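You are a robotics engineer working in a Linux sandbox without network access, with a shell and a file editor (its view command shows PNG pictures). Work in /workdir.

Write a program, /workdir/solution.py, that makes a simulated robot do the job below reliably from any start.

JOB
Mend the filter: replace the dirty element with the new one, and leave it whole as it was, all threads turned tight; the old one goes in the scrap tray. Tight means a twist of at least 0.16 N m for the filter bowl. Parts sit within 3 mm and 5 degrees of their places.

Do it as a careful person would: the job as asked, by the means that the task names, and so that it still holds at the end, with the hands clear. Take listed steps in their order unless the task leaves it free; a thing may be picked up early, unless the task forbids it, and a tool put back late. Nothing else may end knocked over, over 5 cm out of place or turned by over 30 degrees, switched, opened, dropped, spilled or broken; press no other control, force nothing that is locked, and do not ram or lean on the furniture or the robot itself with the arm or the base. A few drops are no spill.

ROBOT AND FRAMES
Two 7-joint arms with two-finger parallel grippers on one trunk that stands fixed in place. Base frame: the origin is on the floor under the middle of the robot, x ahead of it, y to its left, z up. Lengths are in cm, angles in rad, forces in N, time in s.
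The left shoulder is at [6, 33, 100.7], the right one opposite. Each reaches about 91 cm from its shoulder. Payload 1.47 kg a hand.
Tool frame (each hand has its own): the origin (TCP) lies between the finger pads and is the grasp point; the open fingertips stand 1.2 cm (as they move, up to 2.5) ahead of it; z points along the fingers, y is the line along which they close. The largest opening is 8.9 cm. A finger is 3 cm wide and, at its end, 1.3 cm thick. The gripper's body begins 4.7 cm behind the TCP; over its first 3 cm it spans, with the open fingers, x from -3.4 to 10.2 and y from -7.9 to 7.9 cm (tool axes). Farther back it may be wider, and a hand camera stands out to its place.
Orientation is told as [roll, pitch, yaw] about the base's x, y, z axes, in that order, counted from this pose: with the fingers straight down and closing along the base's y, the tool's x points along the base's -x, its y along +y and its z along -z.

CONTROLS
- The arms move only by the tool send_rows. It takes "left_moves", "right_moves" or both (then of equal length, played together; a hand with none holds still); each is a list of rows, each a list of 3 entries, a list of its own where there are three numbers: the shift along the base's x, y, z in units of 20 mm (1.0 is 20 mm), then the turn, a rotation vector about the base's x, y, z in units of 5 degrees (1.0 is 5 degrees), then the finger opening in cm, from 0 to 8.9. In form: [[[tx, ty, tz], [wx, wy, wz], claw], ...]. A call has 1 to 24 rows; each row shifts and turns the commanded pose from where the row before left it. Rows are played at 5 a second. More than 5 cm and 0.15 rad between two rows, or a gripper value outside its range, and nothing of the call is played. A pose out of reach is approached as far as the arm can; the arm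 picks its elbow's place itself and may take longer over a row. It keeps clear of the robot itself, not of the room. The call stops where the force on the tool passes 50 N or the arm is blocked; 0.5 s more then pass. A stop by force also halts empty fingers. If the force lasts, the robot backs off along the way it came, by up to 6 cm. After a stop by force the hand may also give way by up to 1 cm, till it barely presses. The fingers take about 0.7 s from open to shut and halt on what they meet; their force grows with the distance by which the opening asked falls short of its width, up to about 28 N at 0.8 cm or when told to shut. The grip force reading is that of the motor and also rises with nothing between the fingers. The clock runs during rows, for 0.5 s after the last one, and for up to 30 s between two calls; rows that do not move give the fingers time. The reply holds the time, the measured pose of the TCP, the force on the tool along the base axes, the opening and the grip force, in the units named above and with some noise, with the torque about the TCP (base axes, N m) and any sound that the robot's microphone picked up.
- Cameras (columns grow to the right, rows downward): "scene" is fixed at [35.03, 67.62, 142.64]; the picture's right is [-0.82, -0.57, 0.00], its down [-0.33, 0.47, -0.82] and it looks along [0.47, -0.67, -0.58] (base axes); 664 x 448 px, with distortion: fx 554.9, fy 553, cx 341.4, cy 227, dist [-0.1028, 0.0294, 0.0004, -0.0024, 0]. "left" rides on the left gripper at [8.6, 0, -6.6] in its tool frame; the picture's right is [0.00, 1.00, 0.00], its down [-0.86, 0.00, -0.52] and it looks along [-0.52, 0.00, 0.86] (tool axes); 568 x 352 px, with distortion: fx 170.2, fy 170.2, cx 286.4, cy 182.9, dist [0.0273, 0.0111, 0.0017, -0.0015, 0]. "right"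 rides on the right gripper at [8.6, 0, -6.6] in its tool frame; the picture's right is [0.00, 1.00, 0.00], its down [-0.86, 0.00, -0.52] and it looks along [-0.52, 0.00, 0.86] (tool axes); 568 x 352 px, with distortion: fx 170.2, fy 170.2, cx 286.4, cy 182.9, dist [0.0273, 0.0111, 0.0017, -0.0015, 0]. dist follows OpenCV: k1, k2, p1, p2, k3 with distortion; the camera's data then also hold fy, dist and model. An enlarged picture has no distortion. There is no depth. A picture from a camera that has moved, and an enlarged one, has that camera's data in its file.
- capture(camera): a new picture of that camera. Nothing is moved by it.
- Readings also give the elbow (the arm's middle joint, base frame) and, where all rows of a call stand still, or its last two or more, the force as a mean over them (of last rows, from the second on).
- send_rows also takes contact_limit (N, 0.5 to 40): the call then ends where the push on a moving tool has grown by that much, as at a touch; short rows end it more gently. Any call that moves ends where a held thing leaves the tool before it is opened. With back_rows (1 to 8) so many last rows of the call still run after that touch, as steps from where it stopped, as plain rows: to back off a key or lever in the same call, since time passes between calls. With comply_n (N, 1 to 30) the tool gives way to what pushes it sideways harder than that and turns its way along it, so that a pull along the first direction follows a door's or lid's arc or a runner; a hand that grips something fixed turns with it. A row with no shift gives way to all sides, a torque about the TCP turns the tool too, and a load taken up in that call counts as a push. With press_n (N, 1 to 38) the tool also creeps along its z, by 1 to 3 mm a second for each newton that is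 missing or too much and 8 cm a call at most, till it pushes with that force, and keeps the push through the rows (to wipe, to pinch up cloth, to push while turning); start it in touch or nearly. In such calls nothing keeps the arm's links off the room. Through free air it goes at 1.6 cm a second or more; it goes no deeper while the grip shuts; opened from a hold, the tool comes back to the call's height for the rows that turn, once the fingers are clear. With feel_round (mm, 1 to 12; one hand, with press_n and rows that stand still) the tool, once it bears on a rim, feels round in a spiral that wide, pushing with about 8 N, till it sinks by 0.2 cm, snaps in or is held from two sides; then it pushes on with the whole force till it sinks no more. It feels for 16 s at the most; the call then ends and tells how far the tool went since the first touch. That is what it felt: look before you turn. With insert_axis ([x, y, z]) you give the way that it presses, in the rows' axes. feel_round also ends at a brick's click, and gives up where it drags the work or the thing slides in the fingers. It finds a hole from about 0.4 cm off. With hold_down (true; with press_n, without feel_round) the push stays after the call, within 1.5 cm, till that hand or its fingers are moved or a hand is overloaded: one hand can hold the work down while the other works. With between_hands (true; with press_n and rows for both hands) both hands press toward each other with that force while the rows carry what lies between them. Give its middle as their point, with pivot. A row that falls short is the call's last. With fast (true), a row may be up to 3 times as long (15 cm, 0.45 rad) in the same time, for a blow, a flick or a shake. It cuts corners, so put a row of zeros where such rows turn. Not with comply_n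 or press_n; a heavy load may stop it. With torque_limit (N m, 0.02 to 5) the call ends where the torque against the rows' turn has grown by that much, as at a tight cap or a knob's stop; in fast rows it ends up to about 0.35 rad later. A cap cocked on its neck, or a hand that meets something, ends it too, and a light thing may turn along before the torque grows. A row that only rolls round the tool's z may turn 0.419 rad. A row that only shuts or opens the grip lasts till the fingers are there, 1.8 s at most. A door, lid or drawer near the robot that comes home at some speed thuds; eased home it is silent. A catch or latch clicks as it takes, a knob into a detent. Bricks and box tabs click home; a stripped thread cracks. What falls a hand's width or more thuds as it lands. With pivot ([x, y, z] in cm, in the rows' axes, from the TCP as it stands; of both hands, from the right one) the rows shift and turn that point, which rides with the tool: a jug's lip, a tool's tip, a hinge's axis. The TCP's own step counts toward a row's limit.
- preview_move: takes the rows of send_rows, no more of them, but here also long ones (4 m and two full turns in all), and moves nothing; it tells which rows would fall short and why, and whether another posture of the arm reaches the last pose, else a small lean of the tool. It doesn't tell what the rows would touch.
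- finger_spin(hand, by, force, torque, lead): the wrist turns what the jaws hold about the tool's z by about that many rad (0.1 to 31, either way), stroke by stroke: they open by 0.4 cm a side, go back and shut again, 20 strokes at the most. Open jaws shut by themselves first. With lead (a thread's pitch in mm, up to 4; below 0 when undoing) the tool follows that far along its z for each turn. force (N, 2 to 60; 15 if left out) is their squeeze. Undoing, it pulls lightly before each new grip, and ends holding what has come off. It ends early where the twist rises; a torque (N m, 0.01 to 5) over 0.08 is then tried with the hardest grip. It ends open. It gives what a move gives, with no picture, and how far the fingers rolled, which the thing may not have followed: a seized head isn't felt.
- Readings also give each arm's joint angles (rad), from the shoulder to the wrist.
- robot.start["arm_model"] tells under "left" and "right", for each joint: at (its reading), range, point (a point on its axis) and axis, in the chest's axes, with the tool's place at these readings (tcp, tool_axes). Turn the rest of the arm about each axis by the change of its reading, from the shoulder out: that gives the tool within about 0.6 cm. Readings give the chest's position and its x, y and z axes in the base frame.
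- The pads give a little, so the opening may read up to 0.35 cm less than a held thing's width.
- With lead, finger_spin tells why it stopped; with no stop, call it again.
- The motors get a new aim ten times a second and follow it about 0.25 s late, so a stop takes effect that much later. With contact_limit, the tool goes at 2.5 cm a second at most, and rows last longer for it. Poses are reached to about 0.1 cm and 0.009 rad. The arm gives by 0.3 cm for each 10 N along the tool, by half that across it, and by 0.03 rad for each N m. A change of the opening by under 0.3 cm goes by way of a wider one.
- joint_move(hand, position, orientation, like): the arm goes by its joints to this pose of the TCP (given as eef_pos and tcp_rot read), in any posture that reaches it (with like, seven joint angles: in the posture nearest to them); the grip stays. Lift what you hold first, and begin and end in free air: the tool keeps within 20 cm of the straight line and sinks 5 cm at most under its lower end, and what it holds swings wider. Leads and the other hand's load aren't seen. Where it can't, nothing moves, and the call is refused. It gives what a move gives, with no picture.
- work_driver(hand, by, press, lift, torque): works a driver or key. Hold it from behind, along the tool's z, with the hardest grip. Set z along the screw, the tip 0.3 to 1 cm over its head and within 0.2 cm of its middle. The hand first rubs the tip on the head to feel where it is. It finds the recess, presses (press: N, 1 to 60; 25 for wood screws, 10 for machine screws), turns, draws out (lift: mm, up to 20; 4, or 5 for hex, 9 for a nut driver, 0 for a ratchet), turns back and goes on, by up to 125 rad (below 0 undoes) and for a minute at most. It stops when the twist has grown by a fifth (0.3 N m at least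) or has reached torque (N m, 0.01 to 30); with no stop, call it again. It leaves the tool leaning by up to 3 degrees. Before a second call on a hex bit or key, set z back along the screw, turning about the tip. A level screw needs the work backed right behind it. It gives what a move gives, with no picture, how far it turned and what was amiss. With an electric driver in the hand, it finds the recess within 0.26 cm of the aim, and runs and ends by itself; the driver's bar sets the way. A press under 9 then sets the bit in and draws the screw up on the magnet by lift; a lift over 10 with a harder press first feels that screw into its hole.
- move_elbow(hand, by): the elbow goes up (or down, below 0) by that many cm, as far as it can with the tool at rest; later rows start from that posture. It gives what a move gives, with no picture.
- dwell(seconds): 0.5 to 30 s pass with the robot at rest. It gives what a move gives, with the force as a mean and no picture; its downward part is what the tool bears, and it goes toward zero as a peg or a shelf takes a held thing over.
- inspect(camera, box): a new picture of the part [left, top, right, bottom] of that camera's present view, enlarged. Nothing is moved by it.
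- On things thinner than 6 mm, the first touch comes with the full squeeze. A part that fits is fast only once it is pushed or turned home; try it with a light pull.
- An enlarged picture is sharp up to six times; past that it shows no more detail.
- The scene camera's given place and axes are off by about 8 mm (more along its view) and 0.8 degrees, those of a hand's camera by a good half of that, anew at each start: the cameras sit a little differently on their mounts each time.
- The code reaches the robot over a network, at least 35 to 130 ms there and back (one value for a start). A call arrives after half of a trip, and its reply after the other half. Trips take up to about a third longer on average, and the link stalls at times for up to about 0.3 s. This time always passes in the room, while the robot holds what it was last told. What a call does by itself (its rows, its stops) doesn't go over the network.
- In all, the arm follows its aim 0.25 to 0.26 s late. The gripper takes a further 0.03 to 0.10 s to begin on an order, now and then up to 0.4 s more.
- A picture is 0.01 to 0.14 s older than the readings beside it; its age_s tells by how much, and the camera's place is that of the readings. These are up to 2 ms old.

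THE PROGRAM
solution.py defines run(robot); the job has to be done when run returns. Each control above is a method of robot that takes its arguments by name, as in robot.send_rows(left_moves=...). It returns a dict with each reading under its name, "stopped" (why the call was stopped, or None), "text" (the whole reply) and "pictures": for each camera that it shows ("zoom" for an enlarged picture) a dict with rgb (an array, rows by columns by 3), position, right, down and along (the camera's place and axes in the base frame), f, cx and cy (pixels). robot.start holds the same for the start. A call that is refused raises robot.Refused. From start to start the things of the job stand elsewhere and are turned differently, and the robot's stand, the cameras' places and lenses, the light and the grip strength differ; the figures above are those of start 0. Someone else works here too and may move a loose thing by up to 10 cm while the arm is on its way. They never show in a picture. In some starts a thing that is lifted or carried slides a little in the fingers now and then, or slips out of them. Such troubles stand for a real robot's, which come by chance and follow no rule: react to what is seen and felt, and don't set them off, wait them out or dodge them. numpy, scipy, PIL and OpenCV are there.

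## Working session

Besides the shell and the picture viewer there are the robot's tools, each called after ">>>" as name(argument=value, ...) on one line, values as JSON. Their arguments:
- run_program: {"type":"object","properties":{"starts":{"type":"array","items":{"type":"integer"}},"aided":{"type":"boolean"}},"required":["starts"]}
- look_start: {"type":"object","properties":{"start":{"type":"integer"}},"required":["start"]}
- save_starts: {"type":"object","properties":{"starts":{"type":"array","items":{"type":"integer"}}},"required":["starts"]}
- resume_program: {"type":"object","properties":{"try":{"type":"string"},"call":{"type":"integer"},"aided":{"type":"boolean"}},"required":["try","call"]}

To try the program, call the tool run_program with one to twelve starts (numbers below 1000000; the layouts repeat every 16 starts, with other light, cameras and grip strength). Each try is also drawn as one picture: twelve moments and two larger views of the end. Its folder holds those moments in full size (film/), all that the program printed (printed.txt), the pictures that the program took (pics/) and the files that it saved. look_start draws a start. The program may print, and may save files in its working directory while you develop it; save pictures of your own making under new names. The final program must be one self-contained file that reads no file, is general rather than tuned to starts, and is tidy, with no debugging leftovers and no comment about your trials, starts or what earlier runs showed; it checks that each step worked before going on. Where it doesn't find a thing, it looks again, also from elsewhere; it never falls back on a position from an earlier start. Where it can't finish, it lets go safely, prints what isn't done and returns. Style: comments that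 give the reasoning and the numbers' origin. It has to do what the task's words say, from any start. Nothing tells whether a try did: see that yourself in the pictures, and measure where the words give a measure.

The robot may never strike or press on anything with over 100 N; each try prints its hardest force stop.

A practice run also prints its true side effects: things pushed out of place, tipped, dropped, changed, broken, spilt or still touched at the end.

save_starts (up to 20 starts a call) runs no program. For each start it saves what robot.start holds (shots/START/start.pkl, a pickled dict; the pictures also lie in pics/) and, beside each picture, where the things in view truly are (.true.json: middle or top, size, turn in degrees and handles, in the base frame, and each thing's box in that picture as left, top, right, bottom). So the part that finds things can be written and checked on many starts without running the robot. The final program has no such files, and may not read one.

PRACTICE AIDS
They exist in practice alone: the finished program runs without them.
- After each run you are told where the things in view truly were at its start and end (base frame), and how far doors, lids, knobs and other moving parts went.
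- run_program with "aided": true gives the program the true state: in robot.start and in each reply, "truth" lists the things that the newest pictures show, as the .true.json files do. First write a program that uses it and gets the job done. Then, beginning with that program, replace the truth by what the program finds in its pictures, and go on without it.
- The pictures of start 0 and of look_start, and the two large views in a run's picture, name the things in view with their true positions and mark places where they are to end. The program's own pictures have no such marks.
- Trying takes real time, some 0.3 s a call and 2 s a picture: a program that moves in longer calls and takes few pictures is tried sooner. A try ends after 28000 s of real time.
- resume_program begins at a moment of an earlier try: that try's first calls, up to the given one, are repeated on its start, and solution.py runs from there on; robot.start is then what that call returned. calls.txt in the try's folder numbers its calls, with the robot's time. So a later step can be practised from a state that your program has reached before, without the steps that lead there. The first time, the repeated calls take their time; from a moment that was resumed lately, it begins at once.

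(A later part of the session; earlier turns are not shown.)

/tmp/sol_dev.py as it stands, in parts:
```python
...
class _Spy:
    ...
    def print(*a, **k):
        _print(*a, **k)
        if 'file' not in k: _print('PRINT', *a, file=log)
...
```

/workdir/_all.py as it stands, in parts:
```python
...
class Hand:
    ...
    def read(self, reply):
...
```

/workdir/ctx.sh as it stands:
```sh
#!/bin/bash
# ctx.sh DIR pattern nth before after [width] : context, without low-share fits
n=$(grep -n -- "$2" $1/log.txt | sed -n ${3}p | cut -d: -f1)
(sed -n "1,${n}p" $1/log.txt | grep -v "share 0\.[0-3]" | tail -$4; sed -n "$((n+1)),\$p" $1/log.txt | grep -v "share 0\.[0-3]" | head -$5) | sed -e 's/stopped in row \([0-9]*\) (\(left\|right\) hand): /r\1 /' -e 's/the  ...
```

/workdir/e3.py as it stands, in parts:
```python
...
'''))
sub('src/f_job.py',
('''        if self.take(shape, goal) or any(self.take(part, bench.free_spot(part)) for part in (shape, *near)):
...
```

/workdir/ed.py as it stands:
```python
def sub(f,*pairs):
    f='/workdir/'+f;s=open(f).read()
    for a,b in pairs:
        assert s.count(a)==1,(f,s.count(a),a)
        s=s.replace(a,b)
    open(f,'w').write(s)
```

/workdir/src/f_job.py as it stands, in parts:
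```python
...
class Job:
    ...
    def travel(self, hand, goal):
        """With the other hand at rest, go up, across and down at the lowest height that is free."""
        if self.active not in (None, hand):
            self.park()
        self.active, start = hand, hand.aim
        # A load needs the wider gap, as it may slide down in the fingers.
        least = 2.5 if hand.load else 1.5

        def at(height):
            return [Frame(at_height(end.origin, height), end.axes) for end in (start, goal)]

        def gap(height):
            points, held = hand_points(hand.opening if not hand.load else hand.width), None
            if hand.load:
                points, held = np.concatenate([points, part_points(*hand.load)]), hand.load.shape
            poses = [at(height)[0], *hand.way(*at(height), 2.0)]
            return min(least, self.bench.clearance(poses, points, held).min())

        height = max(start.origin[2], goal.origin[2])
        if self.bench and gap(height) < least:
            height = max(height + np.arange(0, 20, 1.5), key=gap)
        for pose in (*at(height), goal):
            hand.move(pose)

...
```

```bash
cd /workdir && ./ctx.sh runs/027_start40 "FIT 56 check" 1 1 10 190;  ./ctx.sh runs/027_start34 "done: put the dirty" 1 9 1 190; ./ctx.sh runs/027_start41 "done: put the dirty" 1 9 1 190;  ./ctx.sh runs/027_start43 "done: put the dirty" 1 9 1 190; ./ctx.sh runs/027_start45 "DROP scrap" 1 3 30 190
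```

```text
   FIT 56 check_load dirty element right share 0.90 [67.23,-14.5,80.92] tilt 89.6 err [-0.07,-0.2,0.02] (90,120.0) 
      INHAND true [1.16,-0.02,1.44] was [0.98,0.0,1.42] tool tilt 0.4
197 313.6 r carry/put/move 1 [66.17,-14.86,82.33] [0.002,0.015,-2.623] F [0.0,-0.7,-0.1] w 2.98 q [0.332,0.042,0.942,-0.25]  
198 315.8 r carry/put/probe 8 [66.24,-14.92,78.6] [0.002,0.014,-2.623] F [-0.7,-0.4,-0.5] w 2.98 q [0.328,0.044,0.869,-0.253]  
199 317.9 r carry/put/probe 9 [66.17,-14.71,77.35] [0.002,0.014,-2.623] F [-0.9,-0.1,0.5] w 2.98 q [0.33,0.044,0.845,-0.248] STOP r8 touch
200 319.3 r put/let_go/set_fingers 3 [66.17,-14.71,77.35] [0.002,0.014,-2.625] F [-0.4,0.5,0.1] w 4.88 q [0.33,0.044,0.846,-0.248]  
201 320.2 r put/let_go/move 1 [65.96,-14.79,81.19] [0.002,0.015,-2.623] F [0.6,0.6,0.7] w 4.88 q [0.33,0.038,0.913,-0.246]  
   FIT 58 spot dirty element right share 0.92 [67.14,-14.31,75.88] tilt 90.0 err [-0.06,-0.21,-0.02] (90,120.0) 
PRINT done: put the dirty element in the scrap tray
207 335.4 l take/grip/set_fingers 3 [42.0,33.01,105.63] [0.0,0.0,0.4] F [-0.2,-0.3,-0.6] w 4.9 q [0.185,-0.061,1.368,-2.683]  
208 337.6 r park/travel/move 7 [66.4,-14.86,105.68] [0.002,0.015,-2.625] F [-0.8,0.1,0.4] w 4.88 q [0.311,0.023,1.574,-0.236]  
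   FIT 48 check_load dirty element right share 0.85 [60.88,-19.04,81.17] tilt 90.1 err [-0.12,-0.04,0.07] (90,120.0) 
      INHAND true [0.78,-0.01,1.87] was [0.7,-0.0,1.83] tool tilt 0.3
169 258.7 r carry/put/move 1 [60.47,-19.44,82.97] [0.0,0.005,-2.614] F [-0.4,0.7,-0.2] w 3.07 q [0.328,0.059,0.838,-0.323]  
170 260.9 r carry/put/probe 8 [60.6,-19.24,78.95] [0.0,0.005,-2.614] F [-0.5,0.0,0.4] w 3.07 q [0.325,0.066,0.75,-0.325]  
171 262.9 r carry/put/probe 9 [60.41,-19.32,77.82] [0.0,0.005,-2.614] F [-0.2,-0.9,0.3] w 3.07 q [0.321,0.068,0.724,-0.326] STOP r7 touch
172 264.5 r put/let_go/set_fingers 3 [60.42,-19.32,77.82] [0.0,0.005,-2.614] F [-0.4,0.4,-0.4] w 4.85 q [0.321,0.068,0.724,-0.326]  
173 265.4 r put/let_go/move 1 [60.45,-19.43,81.15] [0.0,0.007,-2.615] F [0.8,0.2,1.5] w 4.85 q [0.321,0.059,0.794,-0.323]  
   FIT 50 spot dirty element right share 1.00 [60.85,-18.7,75.92] tilt 90.0 err [-0.05,0.0,-0.08] (90,120.0) 
PRINT done: put the dirty element in the scrap tray
179 279.4 l take/grip/set_fingers 3 [42.01,33.05,105.73] [0.0,0.0,0.403] F [0.3,-0.4,0.2] w 4.82 q [0.171,-0.056,1.37,-2.686]  
   FIT 64 check_load dirty element right share 0.80 [61.93,-16.05,80.61] tilt 89.8 err [0.03,0.05,0.11] (90,90.0) 
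      INHAND true [-0.67,0.04,1.31] was [-0.67,-0.0,1.14] tool tilt 0.6
208 327.6 r carry/put/move 1 [62.56,-16.07,81.82] [-0.005,0.009,-3.14] F [-0.6,0.2,-1.3] w 2.98 q [0.784,0.447,0.92,0.009]  
209 329.9 r carry/put/probe 8 [62.42,-16.14,78.03] [-0.004,0.009,-3.14] F [0.8,0.0,-0.9] w 2.98 q [0.778,0.503,0.853,-0.026]  
210 331.8 r carry/put/probe 9 [62.58,-16.07,77.23] [-0.005,0.009,-3.14] F [0.4,-0.9,0.6] w 2.98 q [0.768,0.511,0.84,-0.03] STOP r6 touch
211 333.2 r put/let_go/set_fingers 3 [62.58,-16.07,77.23] [-0.005,0.009,-3.14] F [0.5,-0.7,0.6] w 4.88 q [0.768,0.511,0.84,-0.03]  
212 334.0 r put/let_go/move 1 [62.5,-16.13,81.11] [-0.005,0.009,-3.138] F [-0.4,0.0,-0.5] w 4.88 q [0.787,0.461,0.908,-0.002]  
   FIT 66 spot dirty element right share 0.99 [61.93,-16.06,75.96] tilt 90.0 err [0.03,0.04,0.06] (90,90.0) 
PRINT done: put the dirty element in the scrap tray
218 346.8 l take/grip/set_fingers 3 [41.98,33.03,105.67] [0.0,-0.002,0.4] F [0.4,0.9,-0.2] w 4.83 q [0.175,-0.058,1.367,-2.686]  
   FIT 51 check_load dirty element right share 0.89 [70.24,-23.16,80.73] tilt 90.2 err [-0.06,-0.06,-0.07] (91,-64.0) 
      INHAND true [-0.88,0.05,1.67] was [-0.8,-0.0,1.7] tool tilt 0.2
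180 263.7 r carry/put/move 1 [69.56,-23.58,82.47] [-0.002,-0.003,0.52] F [0.8,0.5,-1.2] w 3.04 q [0.696,0.7,1.152,2.407]  
181 265.8 r carry/put/probe 8 [69.61,-23.43,78.89] [-0.002,-0.003,0.52] F [-0.6,0.7,0.5] w 3.04 q [0.684,0.728,1.089,2.395]  
182 268.0 r carry/put/probe 9 [69.76,-23.59,77.64] [-0.002,-0.007,0.524] F [0.7,-0.1,0.9] w 3.04 q [0.672,0.738,1.063,2.384] STOP r8 touch
183 269.4 r put/let_go/set_fingers 3 [69.69,-23.65,77.63] [-0.002,0.002,0.524] F [-0.3,-0.5,0.2] w 4.91 q [0.67,0.733,1.075,2.389]  
184 270.8 r put/let_go/move 1 [69.6,-23.47,81.11] [-0.004,0.002,0.524] F [0.2,-0.4,0.5] w 4.91 q [0.684,0.696,1.129,2.409]  
   FIT 53 spot dirty element right share 0.99 [70.39,-23.27,75.79] tilt 90.0 err [-0.11,-0.07,-0.11] (90,-60.0) 
PRINT done: put the dirty element in the scrap tray
190 284.5 r take/grip/set_fingers 3 [69.62,-23.49,81.11] [-0.002,0.002,0.524] F [0.2,-0.1,-0.1] w 4.91 q [0.684,0.696,1.129,2.407]  
118 199.0 r hover/travel/move 2 [68.46,8.91,88.94] [-0.002,0.281,-2.356] F [-0.8,-0.1,-1.0] w 3.02 q [0.553,0.035,0.96,-0.229]  
119 202.9 r hover/travel/move 13 [69.05,-21.68,88.8] [0.0,0.288,-2.878] F [-0.4,0.2,0.3] w 3.02 q [0.298,0.145,0.648,-0.188]  
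DROP scrap_old_element row 2 of 3 ['move','play']
120 206.1 r hover/travel/move 7 [69.14,-21.65,83.5] [0.002,0.286,-2.876] F [-0.5,-0.9,0.1] w 0.0 q [0.283,0.166,0.532,-0.208]  
PRINT the dirty element has left the fingers
121 207.5 r persist/recover/set_fingers 3 [69.08,-21.64,83.48] [0.002,0.286,-2.876] F [-0.2,0.1,-0.8] w 1.01 q [0.283,0.166,0.532,-0.208]  
122 211.3 r persist/recover/probe 8 [69.04,-21.72,91.55] [0.002,0.286,-2.876] F [-0.3,0.5,0.2] w 1.01 q [0.293,0.127,0.714,-0.176]  
123 213.2 r persist/recover/set_fingers 3 [69.03,-21.72,91.53] [0.002,0.286,-2.876] F [0.2,-0.4,-0.3] w 8.88 q [0.293,0.127,0.714,-0.176]  
   FIT 33 spot dirty element right share 0.97 [68.97,-21.63,76.96] tilt 0.0 err [-0.13,-0.03,0.06] (0,-120.0) 
129 216.8 r recover/travel/move 1 [69.02,-21.75,94.02] [0.002,0.286,-2.876] F [0.4,0.1,-0.5] w 8.88 q [0.293,0.117,0.775,-0.168]  
130 221.8 r recover/travel/move 22 [60.49,-2.06,93.89] [0.0,-0.009,0.12] F [0.8,-0.3,-0.1] w 8.88 q [0.251,-0.223,1.237,-2.62]  
   FIT 36 spot bowl right share 0.97 [60.7,-2.03,78.63] tilt 0.0 err [0.1,-0.03,0.13] (0,-43.0) 
134 224.9 r park/travel/move 3 [60.45,-1.85,105.77] [0.0,-0.007,0.115] F [-0.3,0.1,0.1] w 8.88 q [0.311,-0.225,1.604,-2.637]  
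135 228.2 r park/travel/move 13 [41.85,-32.91,105.62] [-0.002,-0.002,-1.197] F [-0.2,0.6,0.8] w 8.88 q [-0.138,0.045,1.368,-1.986]  
136 229.8 r travel/park/unfold 0 [41.96,-32.96,105.66] [0.002,0.0,-0.4] F [-0.8,0.0,-0.6] w 8.88 q [0.168,-0.054,1.368,-2.688]  
137 231.5 l recover/travel/move 5 [56.3,19.13,105.76] [0.003,0.003,0.129] F [-0.3,1.0,0.5] w 7.15 q [0.325,0.007,1.398,-2.747]  
138 232.8 l recover/travel/move 3 [56.54,19.4,94.07] [0.001,0.003,0.131] F [0.0,-0.1,0.2] w 7.15 q [0.307,0.01,1.075,-2.756]  
   FIT 38 spot new element left share 0.94 [56.36,19.22,76.72] tilt 0.0 err [-0.14,0.02,0.22] (0,-44.0) 
142 242.5 r take/grip/set_fingers 3 [41.99,-33.02,105.68] [0.0,0.0,-0.4] F [-0.4,0.2,0.4] w 4.88 q [0.168,-0.054,1.367,-2.69]  
143 243.8 l park/travel/move 3 [56.51,19.29,105.83] [0.0,0.0,0.131] F [0.2,0.4,1.3] w 7.15 q [0.297,0.005,1.396,-2.751]  
144 246.9 l park/travel/move 12 [42.1,33.03,105.82] [-0.002,0.003,1.201] F [-0.1,0.0,-0.4] w 7.15 q [0.126,-0.038,1.37,-1.904]  
145 248.5 l travel/park/unfold 0 [41.99,33.02,105.71] [-0.002,0.002,0.397] F [0.0,-0.5,0.6] w 7.15 q [0.192,-0.061,1.372,-2.684]  
146 251.6 r grip/travel/move 8 [69.09,-21.5,105.8] [0.0,0.003,-0.264] F [0.1,-0.1,-0.7] w 4.88 q [0.209,0.045,1.681,-2.714]  
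147 253.5 r grip/travel/move 6 [68.92,-21.63,83.15] [-0.002,0.005,-0.266] F [0.3,-0.5,-0.1] w 4.88 q [0.227,0.052,1.023,-2.728]  
   FIT 41 spot dirty element right share 0.87 [70.25,-17.65,76.83] tilt 0.0 err [0.35,0.05,-0.07] (0,-120.0) 
PRINT done: put the dirty element in the scrap tray
152 266.3 l take/grip/set_fingers 3 [41.99,33.03,105.71] [-0.002,0.002,0.402] F [0.7,-0.7,-0.4] w 4.88 q [0.19,-0.061,1.372,-2.683]  
153 268.3 r park/travel/move 6 [68.71,-21.55,105.72] [0.0,0.003,-0.264] F [-0.1,0.0,0.7] w 4.88 q [0.195,0.021,1.653,-2.705]  
154 270.6 r park/travel/move 8 [41.95,-32.91,105.84] [-0.002,-0.002,-1.201] F [0.3,-0.2,0.2] w 4.88 q [0.185,-0.061,1.375,-1.88]  
155 272.3 r travel/park/unfold 0 [41.95,-33.01,105.73] [-0.002,0.0,-0.401] F [-0.4,-0.3,0.8] w 4.88 q [0.199,-0.066,1.372,-2.676]  
156 274.0 l grip/travel/move 5 [56.52,19.28,105.81] [-0.002,0.003,0.26] F [0.7,-1.1,1.3] w 4.88 q [0.309,0.01,1.398,-2.623]  
157 275.8 l grip/travel/move 6 [56.43,19.01,82.93] [0.0,-0.002,0.26] F [0.0,0.9,0.4] w 4.88 q [0.288,0.009,0.782,-2.616]  
   FIT 43 spot new element left share 0.98 [56.39,19.26,76.53] tilt 0.0 err [-0.11,0.06,0.03] (0,-44.0) 
```

```bash
cd /workdir && cat > yaws.py <<'EOF'
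import re,glob,sys
for d in sorted(sum([glob.glob(a) for a in sys.argv[1:]],[])):
    L=open(d+'/log.txt').read().split('\n')
    tw=[(i,l) for i,l in enumerate(L) if 'TWIST' in l]
    if not tw: continue
    k=max(i for i,l in enumerate(L[:tw[0][0]]) if 'check_load bowl' in l)
    f=lambda l:float(re.search(r'\((\d+), (-?[\d.]+)\)',l)[2])
    after=next(l for l in L[k+1:] if 'spot bowl' in l)
    w=lambda a:round((a+90+90)%180-90)
    print(d[5:],'hover',w(f(L[k])),'put',w(f(after)),'end',[(re.search(r'TWIST (\S+)',l)[1],w(float(re.search(r"'yaw': (-?[\d.]+)",l)[1]))) for _,l in tw[-3:]], 'drop' if any('DROP put_bowl' in l for l in L) else '')
EOF
python3 yaws.py 'runs/018*' 'runs/019*' 'runs/027*'
```

```text
018_start32 hover 0 put -1 end [('0.225', 10), ('0.212', 7), ('0.255', 4)] 
018_start33 hover -11 put -11 end [('0.033', 15), ('0.170', 1), ('0.250', -6)] 
018_start34 hover 0 put 1 end [('0.040', 26), ('0.182', 12), ('0.255', 6)] 
018_start35 hover -4 put -4 end [('0.028', 21), ('0.173', 7), ('0.263', 1)] 
018_start36 hover 33 put 33 end [('-0.028', 57), ('0.223', 44), ('0.260', 41)] 
018_start37 hover 33 put 34 end [('-0.013', 82), ('-0.237', 37), ('0.380', 32)] 
018_start38 hover 30 put 30 end [('0.210', 40), ('0.235', 36), ('0.280', 35)] 
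018_start39 hover -1 put -1 end [('-0.050', 25), ('0.165', 11), ('0.265', 4)] 
018_start40 hover 47 put 47 end [('0.232', 55), ('0.235', 53), ('0.268', 51)] 
018_start41 hover 0 put 0 end [('0.018', 26), ('0.172', 12), ('0.253', 5)] 
018_start42 hover 30 put 31 end [('0.158', 41), ('0.242', 33), ('0.273', 32)] 
018_start43 hover 15 put 14 end [('0.040', 39), ('0.195', 25), ('0.265', 20)] 
019_start33 hover -2 put -2 end [('0.065', 23), ('0.085', 9), ('0.450', -4)] 
019_start36 hover -3 put -3 end [('0.037', 21), ('0.203', 7), ('0.260', 3)] 
019_start37 hover -1 put -1 end [('-0.043', 24), ('0.175', 11), ('0.255', 4)] 
019_start39 hover 1 put 2 end [('0.042', 26), ('0.190', 12), ('0.265', 7)] 
019_start40 hover -1 put -1 end [('0.245', 5), ('0.205', 4), ('0.268', 0)] 
019_start44 hover -2 put -2 end [('-0.042', 23), ('0.170', 9), ('0.273', 2)] 
019_start45 hover 0 put 0 end [('0.055', 25), ('0.193', 11), ('0.258', 6)] 
019_start46 hover -3 put -3 end [('0.178', 9), ('0.237', 3), ('0.273', 1)] 
019_start48 hover -3 put -4 end [('0.065', 20), ('0.215', 6), ('0.260', 3)] 
019_start49 hover -2 put -2 end [('-0.043', 23), ('0.185', 9), ('0.275', 3)] 
027_start32 hover -5 put -5 end [('0.190', 6), ('0.232', 1), ('0.253', -1)] 
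027_start33 hover -5 put -5 end [('0.058', 20), ('0.170', 6), ('0.265', -1)] 
027_start34 hover -5 put -6 end [('0.210', 2), ('0.152', -1), ('0.467', -7)] 
027_start35 hover -4 put -3 end [('0.115', 8), ('0.168', -3), ('0.340', -4)] 
027_start38 hover -4 put -3 end [('0.040', 21), ('0.210', 7), ('0.258', 4)] 
027_start39 hover 1 put 1 end [('-0.038', 26), ('0.205', 12), ('0.268', 8)] 
027_start40 hover -4 put -5 end [('0.212', 7), ('0.237', 3), ('0.263', 1)] 
027_start41 hover -6 put -6 end [('0.247', 3), ('0.235', 2), ('0.265', -1)] 
027_start42 hover -4 put -4 end [('0.232', 6), ('0.242', 4), ('0.270', 2)] 
027_start43 hover -4 put -4 end [('0.048', 21), ('0.190', 7), ('0.263', 2)] 
027_start44 hover -5 put -5 end [('-0.003', 21), ('0.143', 6), ('0.268', -2)] 
027_start45 hover -4 put -4 end [('0.200', 7), ('0.230', 3), ('0.283', 1)] 
```

```bash
cd /workdir && python3 - <<'EOF'
from ed import sub
sub('src/f_job.py',
('''        height = max(start.origin[2], goal.origin[2])
        if self.bench and gap(height) < least:
            height = max(height + np.arange(0, 20, 1.5), key=gap)
''','''        height = goal.origin[2] if hand.load else max(start.origin[2], goal.origin[2])
        if self.bench and gap(height) < least:
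            height = max(height + np.arange(0, 24, 1.5), key=gap)
'''))
EOF
./build.sh; python3 -m pyflakes --version; python3 -m pycodestyle --version; awk 'length>110{print FILENAME": "FNR": "length}' src/*.py; python3 - <<'EOF'
import ast,re,collections
s=open('/workdir/solution.py').read();t=ast.parse(s)
names=set()
for n in ast.walk(t):
    if isinstance(n,(ast.FunctionDef,ast.ClassDef)): names.add(n.name)
    if isinstance(n,ast.Name) and isinstance(n.ctx,ast.Store): names.add(n.id)
    if isinstance(n,ast.Attribute) and isinstance(n.ctx,ast.Store): names.add(n.attr)
    if isinstance(n,ast.arg): names.add(n.arg)
use=collections.Counter([n.id for n in ast.walk(t) if isinstance(n,ast.Name) and isinstance(n.ctx,ast.Load)]+[n.attr for n in ast.walk(t) if isinstance(n,ast.Attribute) and isinstance(n.ctx,ast.Load)])
print('unused',[n for n in names if not use[n]])
for f in ast.walk(t):
    if isinstance(f,ast.FunctionDef):
        loads={n.id for n in ast.walk(f) if isinstance(n,ast.Name) and isinstance(n.ctx,ast.Load)}
        st={n.id for n in ast.walk(f) if isinstance(n,ast.Name) and isinstance(n.ctx,ast.Store)}|{a.arg for a in f.args.args}
        u=st-loads-{'_'}
        if u: print(f.name,u)
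EOF
grep -n "self.robot" src/f_job.py; sed -n 1,420p src/f_job.py | sed -n 20,345p
```

```text
1555 solution.py
src/c_vision.py: 250: 122
src/d_hand.py: 122: 115
src/d_hand.py: 133: 115
src/d_hand.py: 174: 114
src/e_bench.py: 61: 117
src/e_bench.py: 160: 114
src/e_bench.py: 245: 115
src/e_bench.py: 263: 114
src/e_bench.py: 308: 114
src/f_job.py: 92: 115
src/f_job.py: 182: 112
unused ['run', '_', '__init__', '__matmul__']
headroom {'hand'}
check_load {'self'}
16:        self.robot = robot
        self.home = None        # the bowl's pose as it was found
        self.lost = None        # a part that has left the fingers and is not found yet

    # Getting about

    def travel(self, hand, goal):
        """With the other hand at rest, go up, across and down at the lowest height that is free."""
        if self.active not in (None, hand):
            self.park()
        self.active, start = hand, hand.aim
        # A load needs the wider gap, as it may slide down in the fingers.
        least = 2.5 if hand.load else 1.5

        def at(height):
            return [Frame(at_height(end.origin, height), end.axes) for end in (start, goal)]

        def gap(height):
            points, held = hand_points(hand.opening if not hand.load else hand.width), None
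            if hand.load:
                points, held = np.concatenate([points, part_points(*hand.load)]), hand.load.shape
            poses = [at(height)[0], *hand.way(*at(height), 2.0)]
            return min(least, self.bench.clearance(poses, points, held).min())

        height = goal.origin[2] if hand.load else max(start.origin[2], goal.origin[2])
        if self.bench and gap(height) < least:
            height = max(height + np.arange(0, 24, 1.5), key=gap)
        for pose in (*at(height), goal):
            hand.move(pose)

    def park(self):
        """Take the working hand to rest, and undo the drift of its elbow."""
        hand = self.active
        self.travel(hand, hand.rest_pose(np.clip(hand.twist(), 1.2, TURN - 1.2)))
        hand.unfold()

    def nearest(self, point):
        return min(self.hands, key=lambda hand: norm(point - hand.shoulder))

    def lookouts(self):
        """Hands and their poses for a look over all that the arms reach, at shoulder height."""
        for twist, ahead, inwards in ((None, 51, (13, 33)), (math.pi, 58, (33, 13, -8))):
            for hand in self.hands:
                for inward in inwards:
                    point = hand.shoulder + (ahead, -inward * np.sign(hand.shoulder[1]), 5)
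                    yield hand, hand.pose(point, twist or hand.plain)

    def over(self, shape):
        """The nearer hand and its poses for a look from two sides at where the part last was."""
        if shape in self.bench.parts:
            point = at_height(middle(shape, self.bench.parts[shape]), self.bench.height + 20)
            hand = self.nearest(point)
            for twist in (hand.plain, math.pi):
                yield hand, hand.pose(point, twist)

    def headroom(self, hand, tool, shape):
        """How far the open hand has to rise from a grip to be 1.5 cm over the part."""
        top = part_points(shape, self.bench.parts[shape])[:, 2].max()
        return top + 1.5 - tool.place(hand_points(opening_for(shape)))[:, 2].min()

    # Finding things

    def spot(self, shape, search=True):
        """Look for the part from where the hand is and note its pose; gives the view or None."""
        wide = self.active.look()
        last = self.bench.parts.get(shape)
        for guess in self.bench.guesses(wide, shape) if search else [last]:
            pose, free = self.bench.resting(shape, guess)
            if view := self.active.enlarge(wide, shape, pose):
                pose, share = fit([view], shape, align(view, shape, pose, free), free)
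                if (share > (FOUND if guess is last else FOUND_ANEW)
                        and has_colour(view, shape, pose) and self.bench.has_room(shape, pose)):
                    pose = (last or pose).moved_to(pose.origin, pose.z)
                    self.bench.parts[shape] = turned_to_fin(view, pose) if shape is BOWL and stands(pose) else pose
                    return view
        return None

    def find(self, shape):
        """Look for the part: twice from here, as it may be moving, and then from elsewhere."""
        if self.spot(shape) or self.spot(shape):
            return
        for hand, pose in itertools.chain(self.over(shape), self.lookouts()):
            self.travel(hand, pose)
            if self.spot(shape):
                return
        raise Failed(f"the {shape.name} was not found")

    def find_tray(self):
        """Look for the tray from here, and then from higher up."""
        hand = self.active
        above = at_height(self.bench.tray.origin, self.bench.height + 22)
        twists = [hand.twist(), hand.plain, math.pi]
        while not (tray := tray_in(hand.look(), [self.bench.height])):
            if not twists:
                raise Failed("the scrap tray was not found")
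            self.travel(hand, hand.pose(above, twists.pop(0), 0.2))
        self.bench.tray = tray

    def calibrate(self, hand):
        """Fit the bowl's pose and the camera's place on the hand together.

        The bowl stands fast, so views from all sides tell the two apart; those with a lean
        do so for the height as well.
        """
        views, feet = [], []
        backward = hand.twist() > math.pi
        for twist, lean in ((LEAST_TWIST, 0.5), (1.7, 0.0), (math.pi, 0.5), (4.7, 0.0)):
            tool = hand.pose(middle(BOWL, self.bench.parts[BOWL]), TURN - twist if backward else twist, lean)
            # At 10 cm from its middle, the fingertips pass some 4 cm over the bowl.
            self.travel(hand, tool.shifted(-10 * tool.z))
            if view := self.spot(BOWL):
                views.append(view)
                feet.append(self.bench.parts[BOWL].origin)
        if len(views) < 3:
            raise Failed(f"the {hand.side} camera does not show the bowl from enough sides")
        # A first estimate: each view has the bowl off by the camera's shift, which turns with the hand.
        slopes = np.concatenate([np.hstack([np.eye(3), -view.told.axes]) for view in views])
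        foot, shift = np.linalg.lstsq(slopes, np.concatenate(feet), rcond=None)[0].reshape(2, 3)
        hand.mount = hand.mount.shifted(shift)
        pose = upright(foot, self.bench.parts[BOWL].yaw)
        self.bench.parts[BOWL], share = fit(views, BOWL, pose, play((1, 1, 1)), calibrate=True)
        if share < FOUND:
            raise Failed(f"the {hand.side} camera's views of the bowl do not agree")

    def survey(self):
        """Find the tray, the filter and the new element, and calibrate the cameras."""
        for hand in self.hands:
            hand.unfold()
        views, tray = [], None
        for hand, pose in self.lookouts():
            self.travel(hand, pose)
            views.append(hand.look())
            # The tray's size tells the bench's height to about 2 cm; a second view of the bench
            # fills in what the first has hidden.
            if len(views) > 1 and (tray := tray_in(views[-1], hand.shoulder[2] - np.arange(10, 45, 0.5))):
                break
        if not tray:
            raise Failed("the scrap tray was not found")
        self.bench = Bench(tray)
        self.find(BOWL)
        feet = []
        for hand in sorted(self.hands, key=lambda hand: hand is not self.active):
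            self.calibrate(hand)
            feet.append(self.bench.parts[BOWL].origin)
        if norm(feet[0] - feet[1]) > 1.0:
            raise Failed("the two cameras do not agree on where the filter is")
        self.home = self.bench.parts[BOWL] = upright(np.mean(feet, 0), self.bench.parts[BOWL].yaw)
        self.bench.map(views)
        self.bench.parts[OLD] = upright(self.bench.seat(OLD))
        self.travel(*next(self.lookouts()))
        self.find(NEW)

    # Picking up and setting down

    def pick_up(self, shape, goal):
        """Grip the part in a way that serves for the goal, or else for a spot on the way there.

        Where there is none, take up a part that is in the way, or drag this one toward the open.
        """
        bench = self.bench
        centre = middle(shape, bench.parts[shape])
        # A free spot is at least 9 cm from any other part.
        near = [part for part in bench.loose(shape) if apart(middle(part, bench.parts[part]), centre) < 8.5]
        if not (self.take(shape, goal) or any(self.take(part, bench.free_spot(part)) for part in (shape, *near))
                or self.drag(shape)):
            raise Failed(f"the {shape.name} is where the fingers cannot get at it")

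    def cheapest(self, planner, *arguments):
        """The hand for which the planner finds the better way, and that way; None if neither has one."""
        options = [(hand, *planner(hand, *arguments)) for hand in self.hands]
        hand, cost, *way = min(options, key=lambda option: option[1] + 0.3 * (option[0] is not self.active))
        return (hand, *way) if cost < np.inf else None

    def drag(self, shape):
        """Press lightly on the part with the shut fingertips and draw it along; False if there is no way."""
        plan = self.cheapest(self.bench.best_drag, shape)
        if not plan or self.bench.on_filter(self.bench.parts[shape]):
            return False
        hand, tool, shift = plan
        hand.set_fingers(0.0)
        self.travel(hand, tool.shifted(UP * 2.5))
        if hand.probe(-4.0, limit=3):
            hand.play(hand.way(hand.aim, hand.aim.shifted(shift), 0.4), press_n=4, insert_axis=[0, 0, -1])
        hand.probe(10.0, limit=12, step=1.0)
        hand.set_fingers(opening_for(shape))
        self.find(shape)
        self.find_tray()
        return True

    def take(self, shape, goal):
        """Try for a grip on the part that serves for the goal; False if there is none to try."""
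        plan = self.cheapest(self.bench.best_grasp, shape, goal)
        if plan:
            self.grip(shape, *plan)
        return bool(plan)

    def grip(self, shape, hand, tool, pose):
        """Grip the part with the tool's pose planned for it, unless it is no longer there."""
        grip = pose.inverse() @ tool
        rise = self.headroom(hand, tool, shape)
        hand.set_fingers(opening_for(shape))
        self.travel(hand, tool.shifted(UP * rise))
        self.bench.parts[shape] = pose
        self.find(shape)
        seen = self.bench.parts[shape]
        if not same_place(shape, seen, pose, 1.0):
            return
        tool = pose.moved_to(seen.origin, seen.z) @ grip
        self.travel(hand, tool.shifted(UP * rise))
        # Someone may move it even now, so feel the way down and look again before shutting.
        there = (not hand.probe(-rise, limit=5) and self.spot(shape, search=False)
                 and same_place(shape, self.bench.parts[shape], seen, 0.5))
        if not (there and hand.grip(shape)):
            hand.set_fingers(opening_for(shape))
            hand.probe(tool.origin[2] + rise - hand.aim.origin[2], limit=10)
            return
        hand.take_on(shape, self.bench.parts[shape])
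        # Nothing is forced: the part has to come away with a light pull.
        if hand.probe(2.0, limit=12):
            self.let_go(hand)
            raise Failed(f"the {shape.name} does not come away")

    def check_load(self, hand):
        """Measure how the part sits in the fingers, in which it may have slid; True if that worked."""
        shape, held = hand.load
        wide = hand.look()
        # The pads keep it centred and square, and its weight draws it downward.
        free = play((0.06, 0.06, 1.2), (0.005, 0.005, 0))
        for slid in (0, 2, 4):
            pose = (hand.tool @ held).shifted(-UP * slid)
            if view := hand.enlarge(wide, shape, pose):
                pose, share = fit([view], shape, align(view, shape, pose, free), free)
                if share > (FOUND_ANEW if slid else FOUND):
                    hand.load = Load(shape, hand.tool.inverse() @ pose)
                    return True
        return False

    def hover(self, hand, goal):
        """Bring the load over the goal; gives the tool's pose for setting it down, or None."""
        tool = self.bench.best_put(hand, hand.load, goal)[1]
        if tool:
            self.travel(hand, tool.shifted(UP * goal.hover))
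        return tool

    def put(self, hand, goal):
        """Set the load down by touch and let go; False if it does not get home and is still held."""
        shape = hand.load.shape
        tool = self.hover(hand, goal)
        if tool and self.bench.in_tray(goal.point):
            # The tray is loose, and may have been moved.
            self.find_tray()
            goal = self.bench.in_scrap()
            tool = self.hover(hand, goal)
        if not tool:
            return False
        self.check_load(hand)
        tool = set_down(tool, hand.load, goal.point)
        # Pause 1.2 cm over the seat's edge, to allow for a part that slides on the way.
        pause = goal.entry + 1.2
        hand.move(tool.shifted(UP * goal.hover))
        touched = hand.probe(pause - goal.hover)
        if not touched:
            if goal.entry:
                hand.creep_to(tool.shifted(UP * pause))
            touched = hand.probe(-pause - 1.0, step=0.25)

        def short():
            return hand.tool.origin[2] - set_down(hand.tool, hand.load, goal.point).origin[2]

        # After an early touch, look again. A part that does not show in the grip has slid far,
        # and is best left where it touches the bench.
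        slid = touched and short() > goal.slack and not self.check_load(hand)
        if touched and goal.slack < short() < goal.entry + 0.8:
            # It bears on the edge of its seat.
            hand.play([hand.aim] * 4, press_n=8, feel_round=5, insert_axis=[0, 0, -1])
        if (touched and short() < goal.slack) or (slid and not goal.entry):
            self.let_go(hand)
            self.find(shape)
            if self.bench.in_tray(goal.point):
                self.find_tray()
            return True
        hand.probe(tool.origin[2] + goal.hover - hand.aim.origin[2], limit=12)
        self.bench.note_taken(goal.point)
        return False

    def let_go(self, hand):
        shape = hand.load.shape
        self.bench.parts[shape] = hand.tool @ hand.load.pose
        hand.set_fingers(opening_for(shape))
        hand.move(hand.aim.shifted(UP * self.headroom(hand, hand.aim, shape)))

    def carry(self, shape, where, arrived):
        """Bring the part to the goal that where() gives, until it is seen to have arrived."""
        for _ in range(TRIES):
            if self.active.cramped:
                self.park()
            if load := self.active.load:
                # Where this grip does not serve, or it is another part, set that on the bench.
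                if not (load.shape is shape and self.put(self.active, where())):
                    self.put(self.active, self.bench.free_spot(load.shape))
            elif arrived(self.bench.parts[shape]):
                return
            else:
                self.pick_up(shape, where())
        raise Failed(f"the {shape.name} could not be put in its place")

    def recover(self):
        """After an upset, rise clear, straighten the arm out, and look for a part that was lost."""
        hand = self.active
        if hand.load and not hand.holds():
            self.lost = hand.load.shape
            self.bench.parts[self.lost], hand.load = hand.tool @ hand.load.pose, None
        elif hand.load and self.bench.on_filter(hand.tool @ hand.load.pose) and self.is_low(hand):
            self.let_go(hand)
        if not hand.load:
            hand.set_fingers(max(hand.opening, hand.width + 1))
        hand.probe(8.0, limit=12, step=1.0)
        if hand.cramped or not self.lost:
            self.park()
        if self.lost:
            hand.set_fingers(OPEN)
            self.find(self.lost)
            # It may have struck the other things on the bench.
            self.find_tray()
            for shape in self.bench.loose(self.lost):
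                self.travel(*next(self.over(shape)))
                self.find(shape)
python3.13: No module named pyflakes
python3.13: No module named pycodestyle
```

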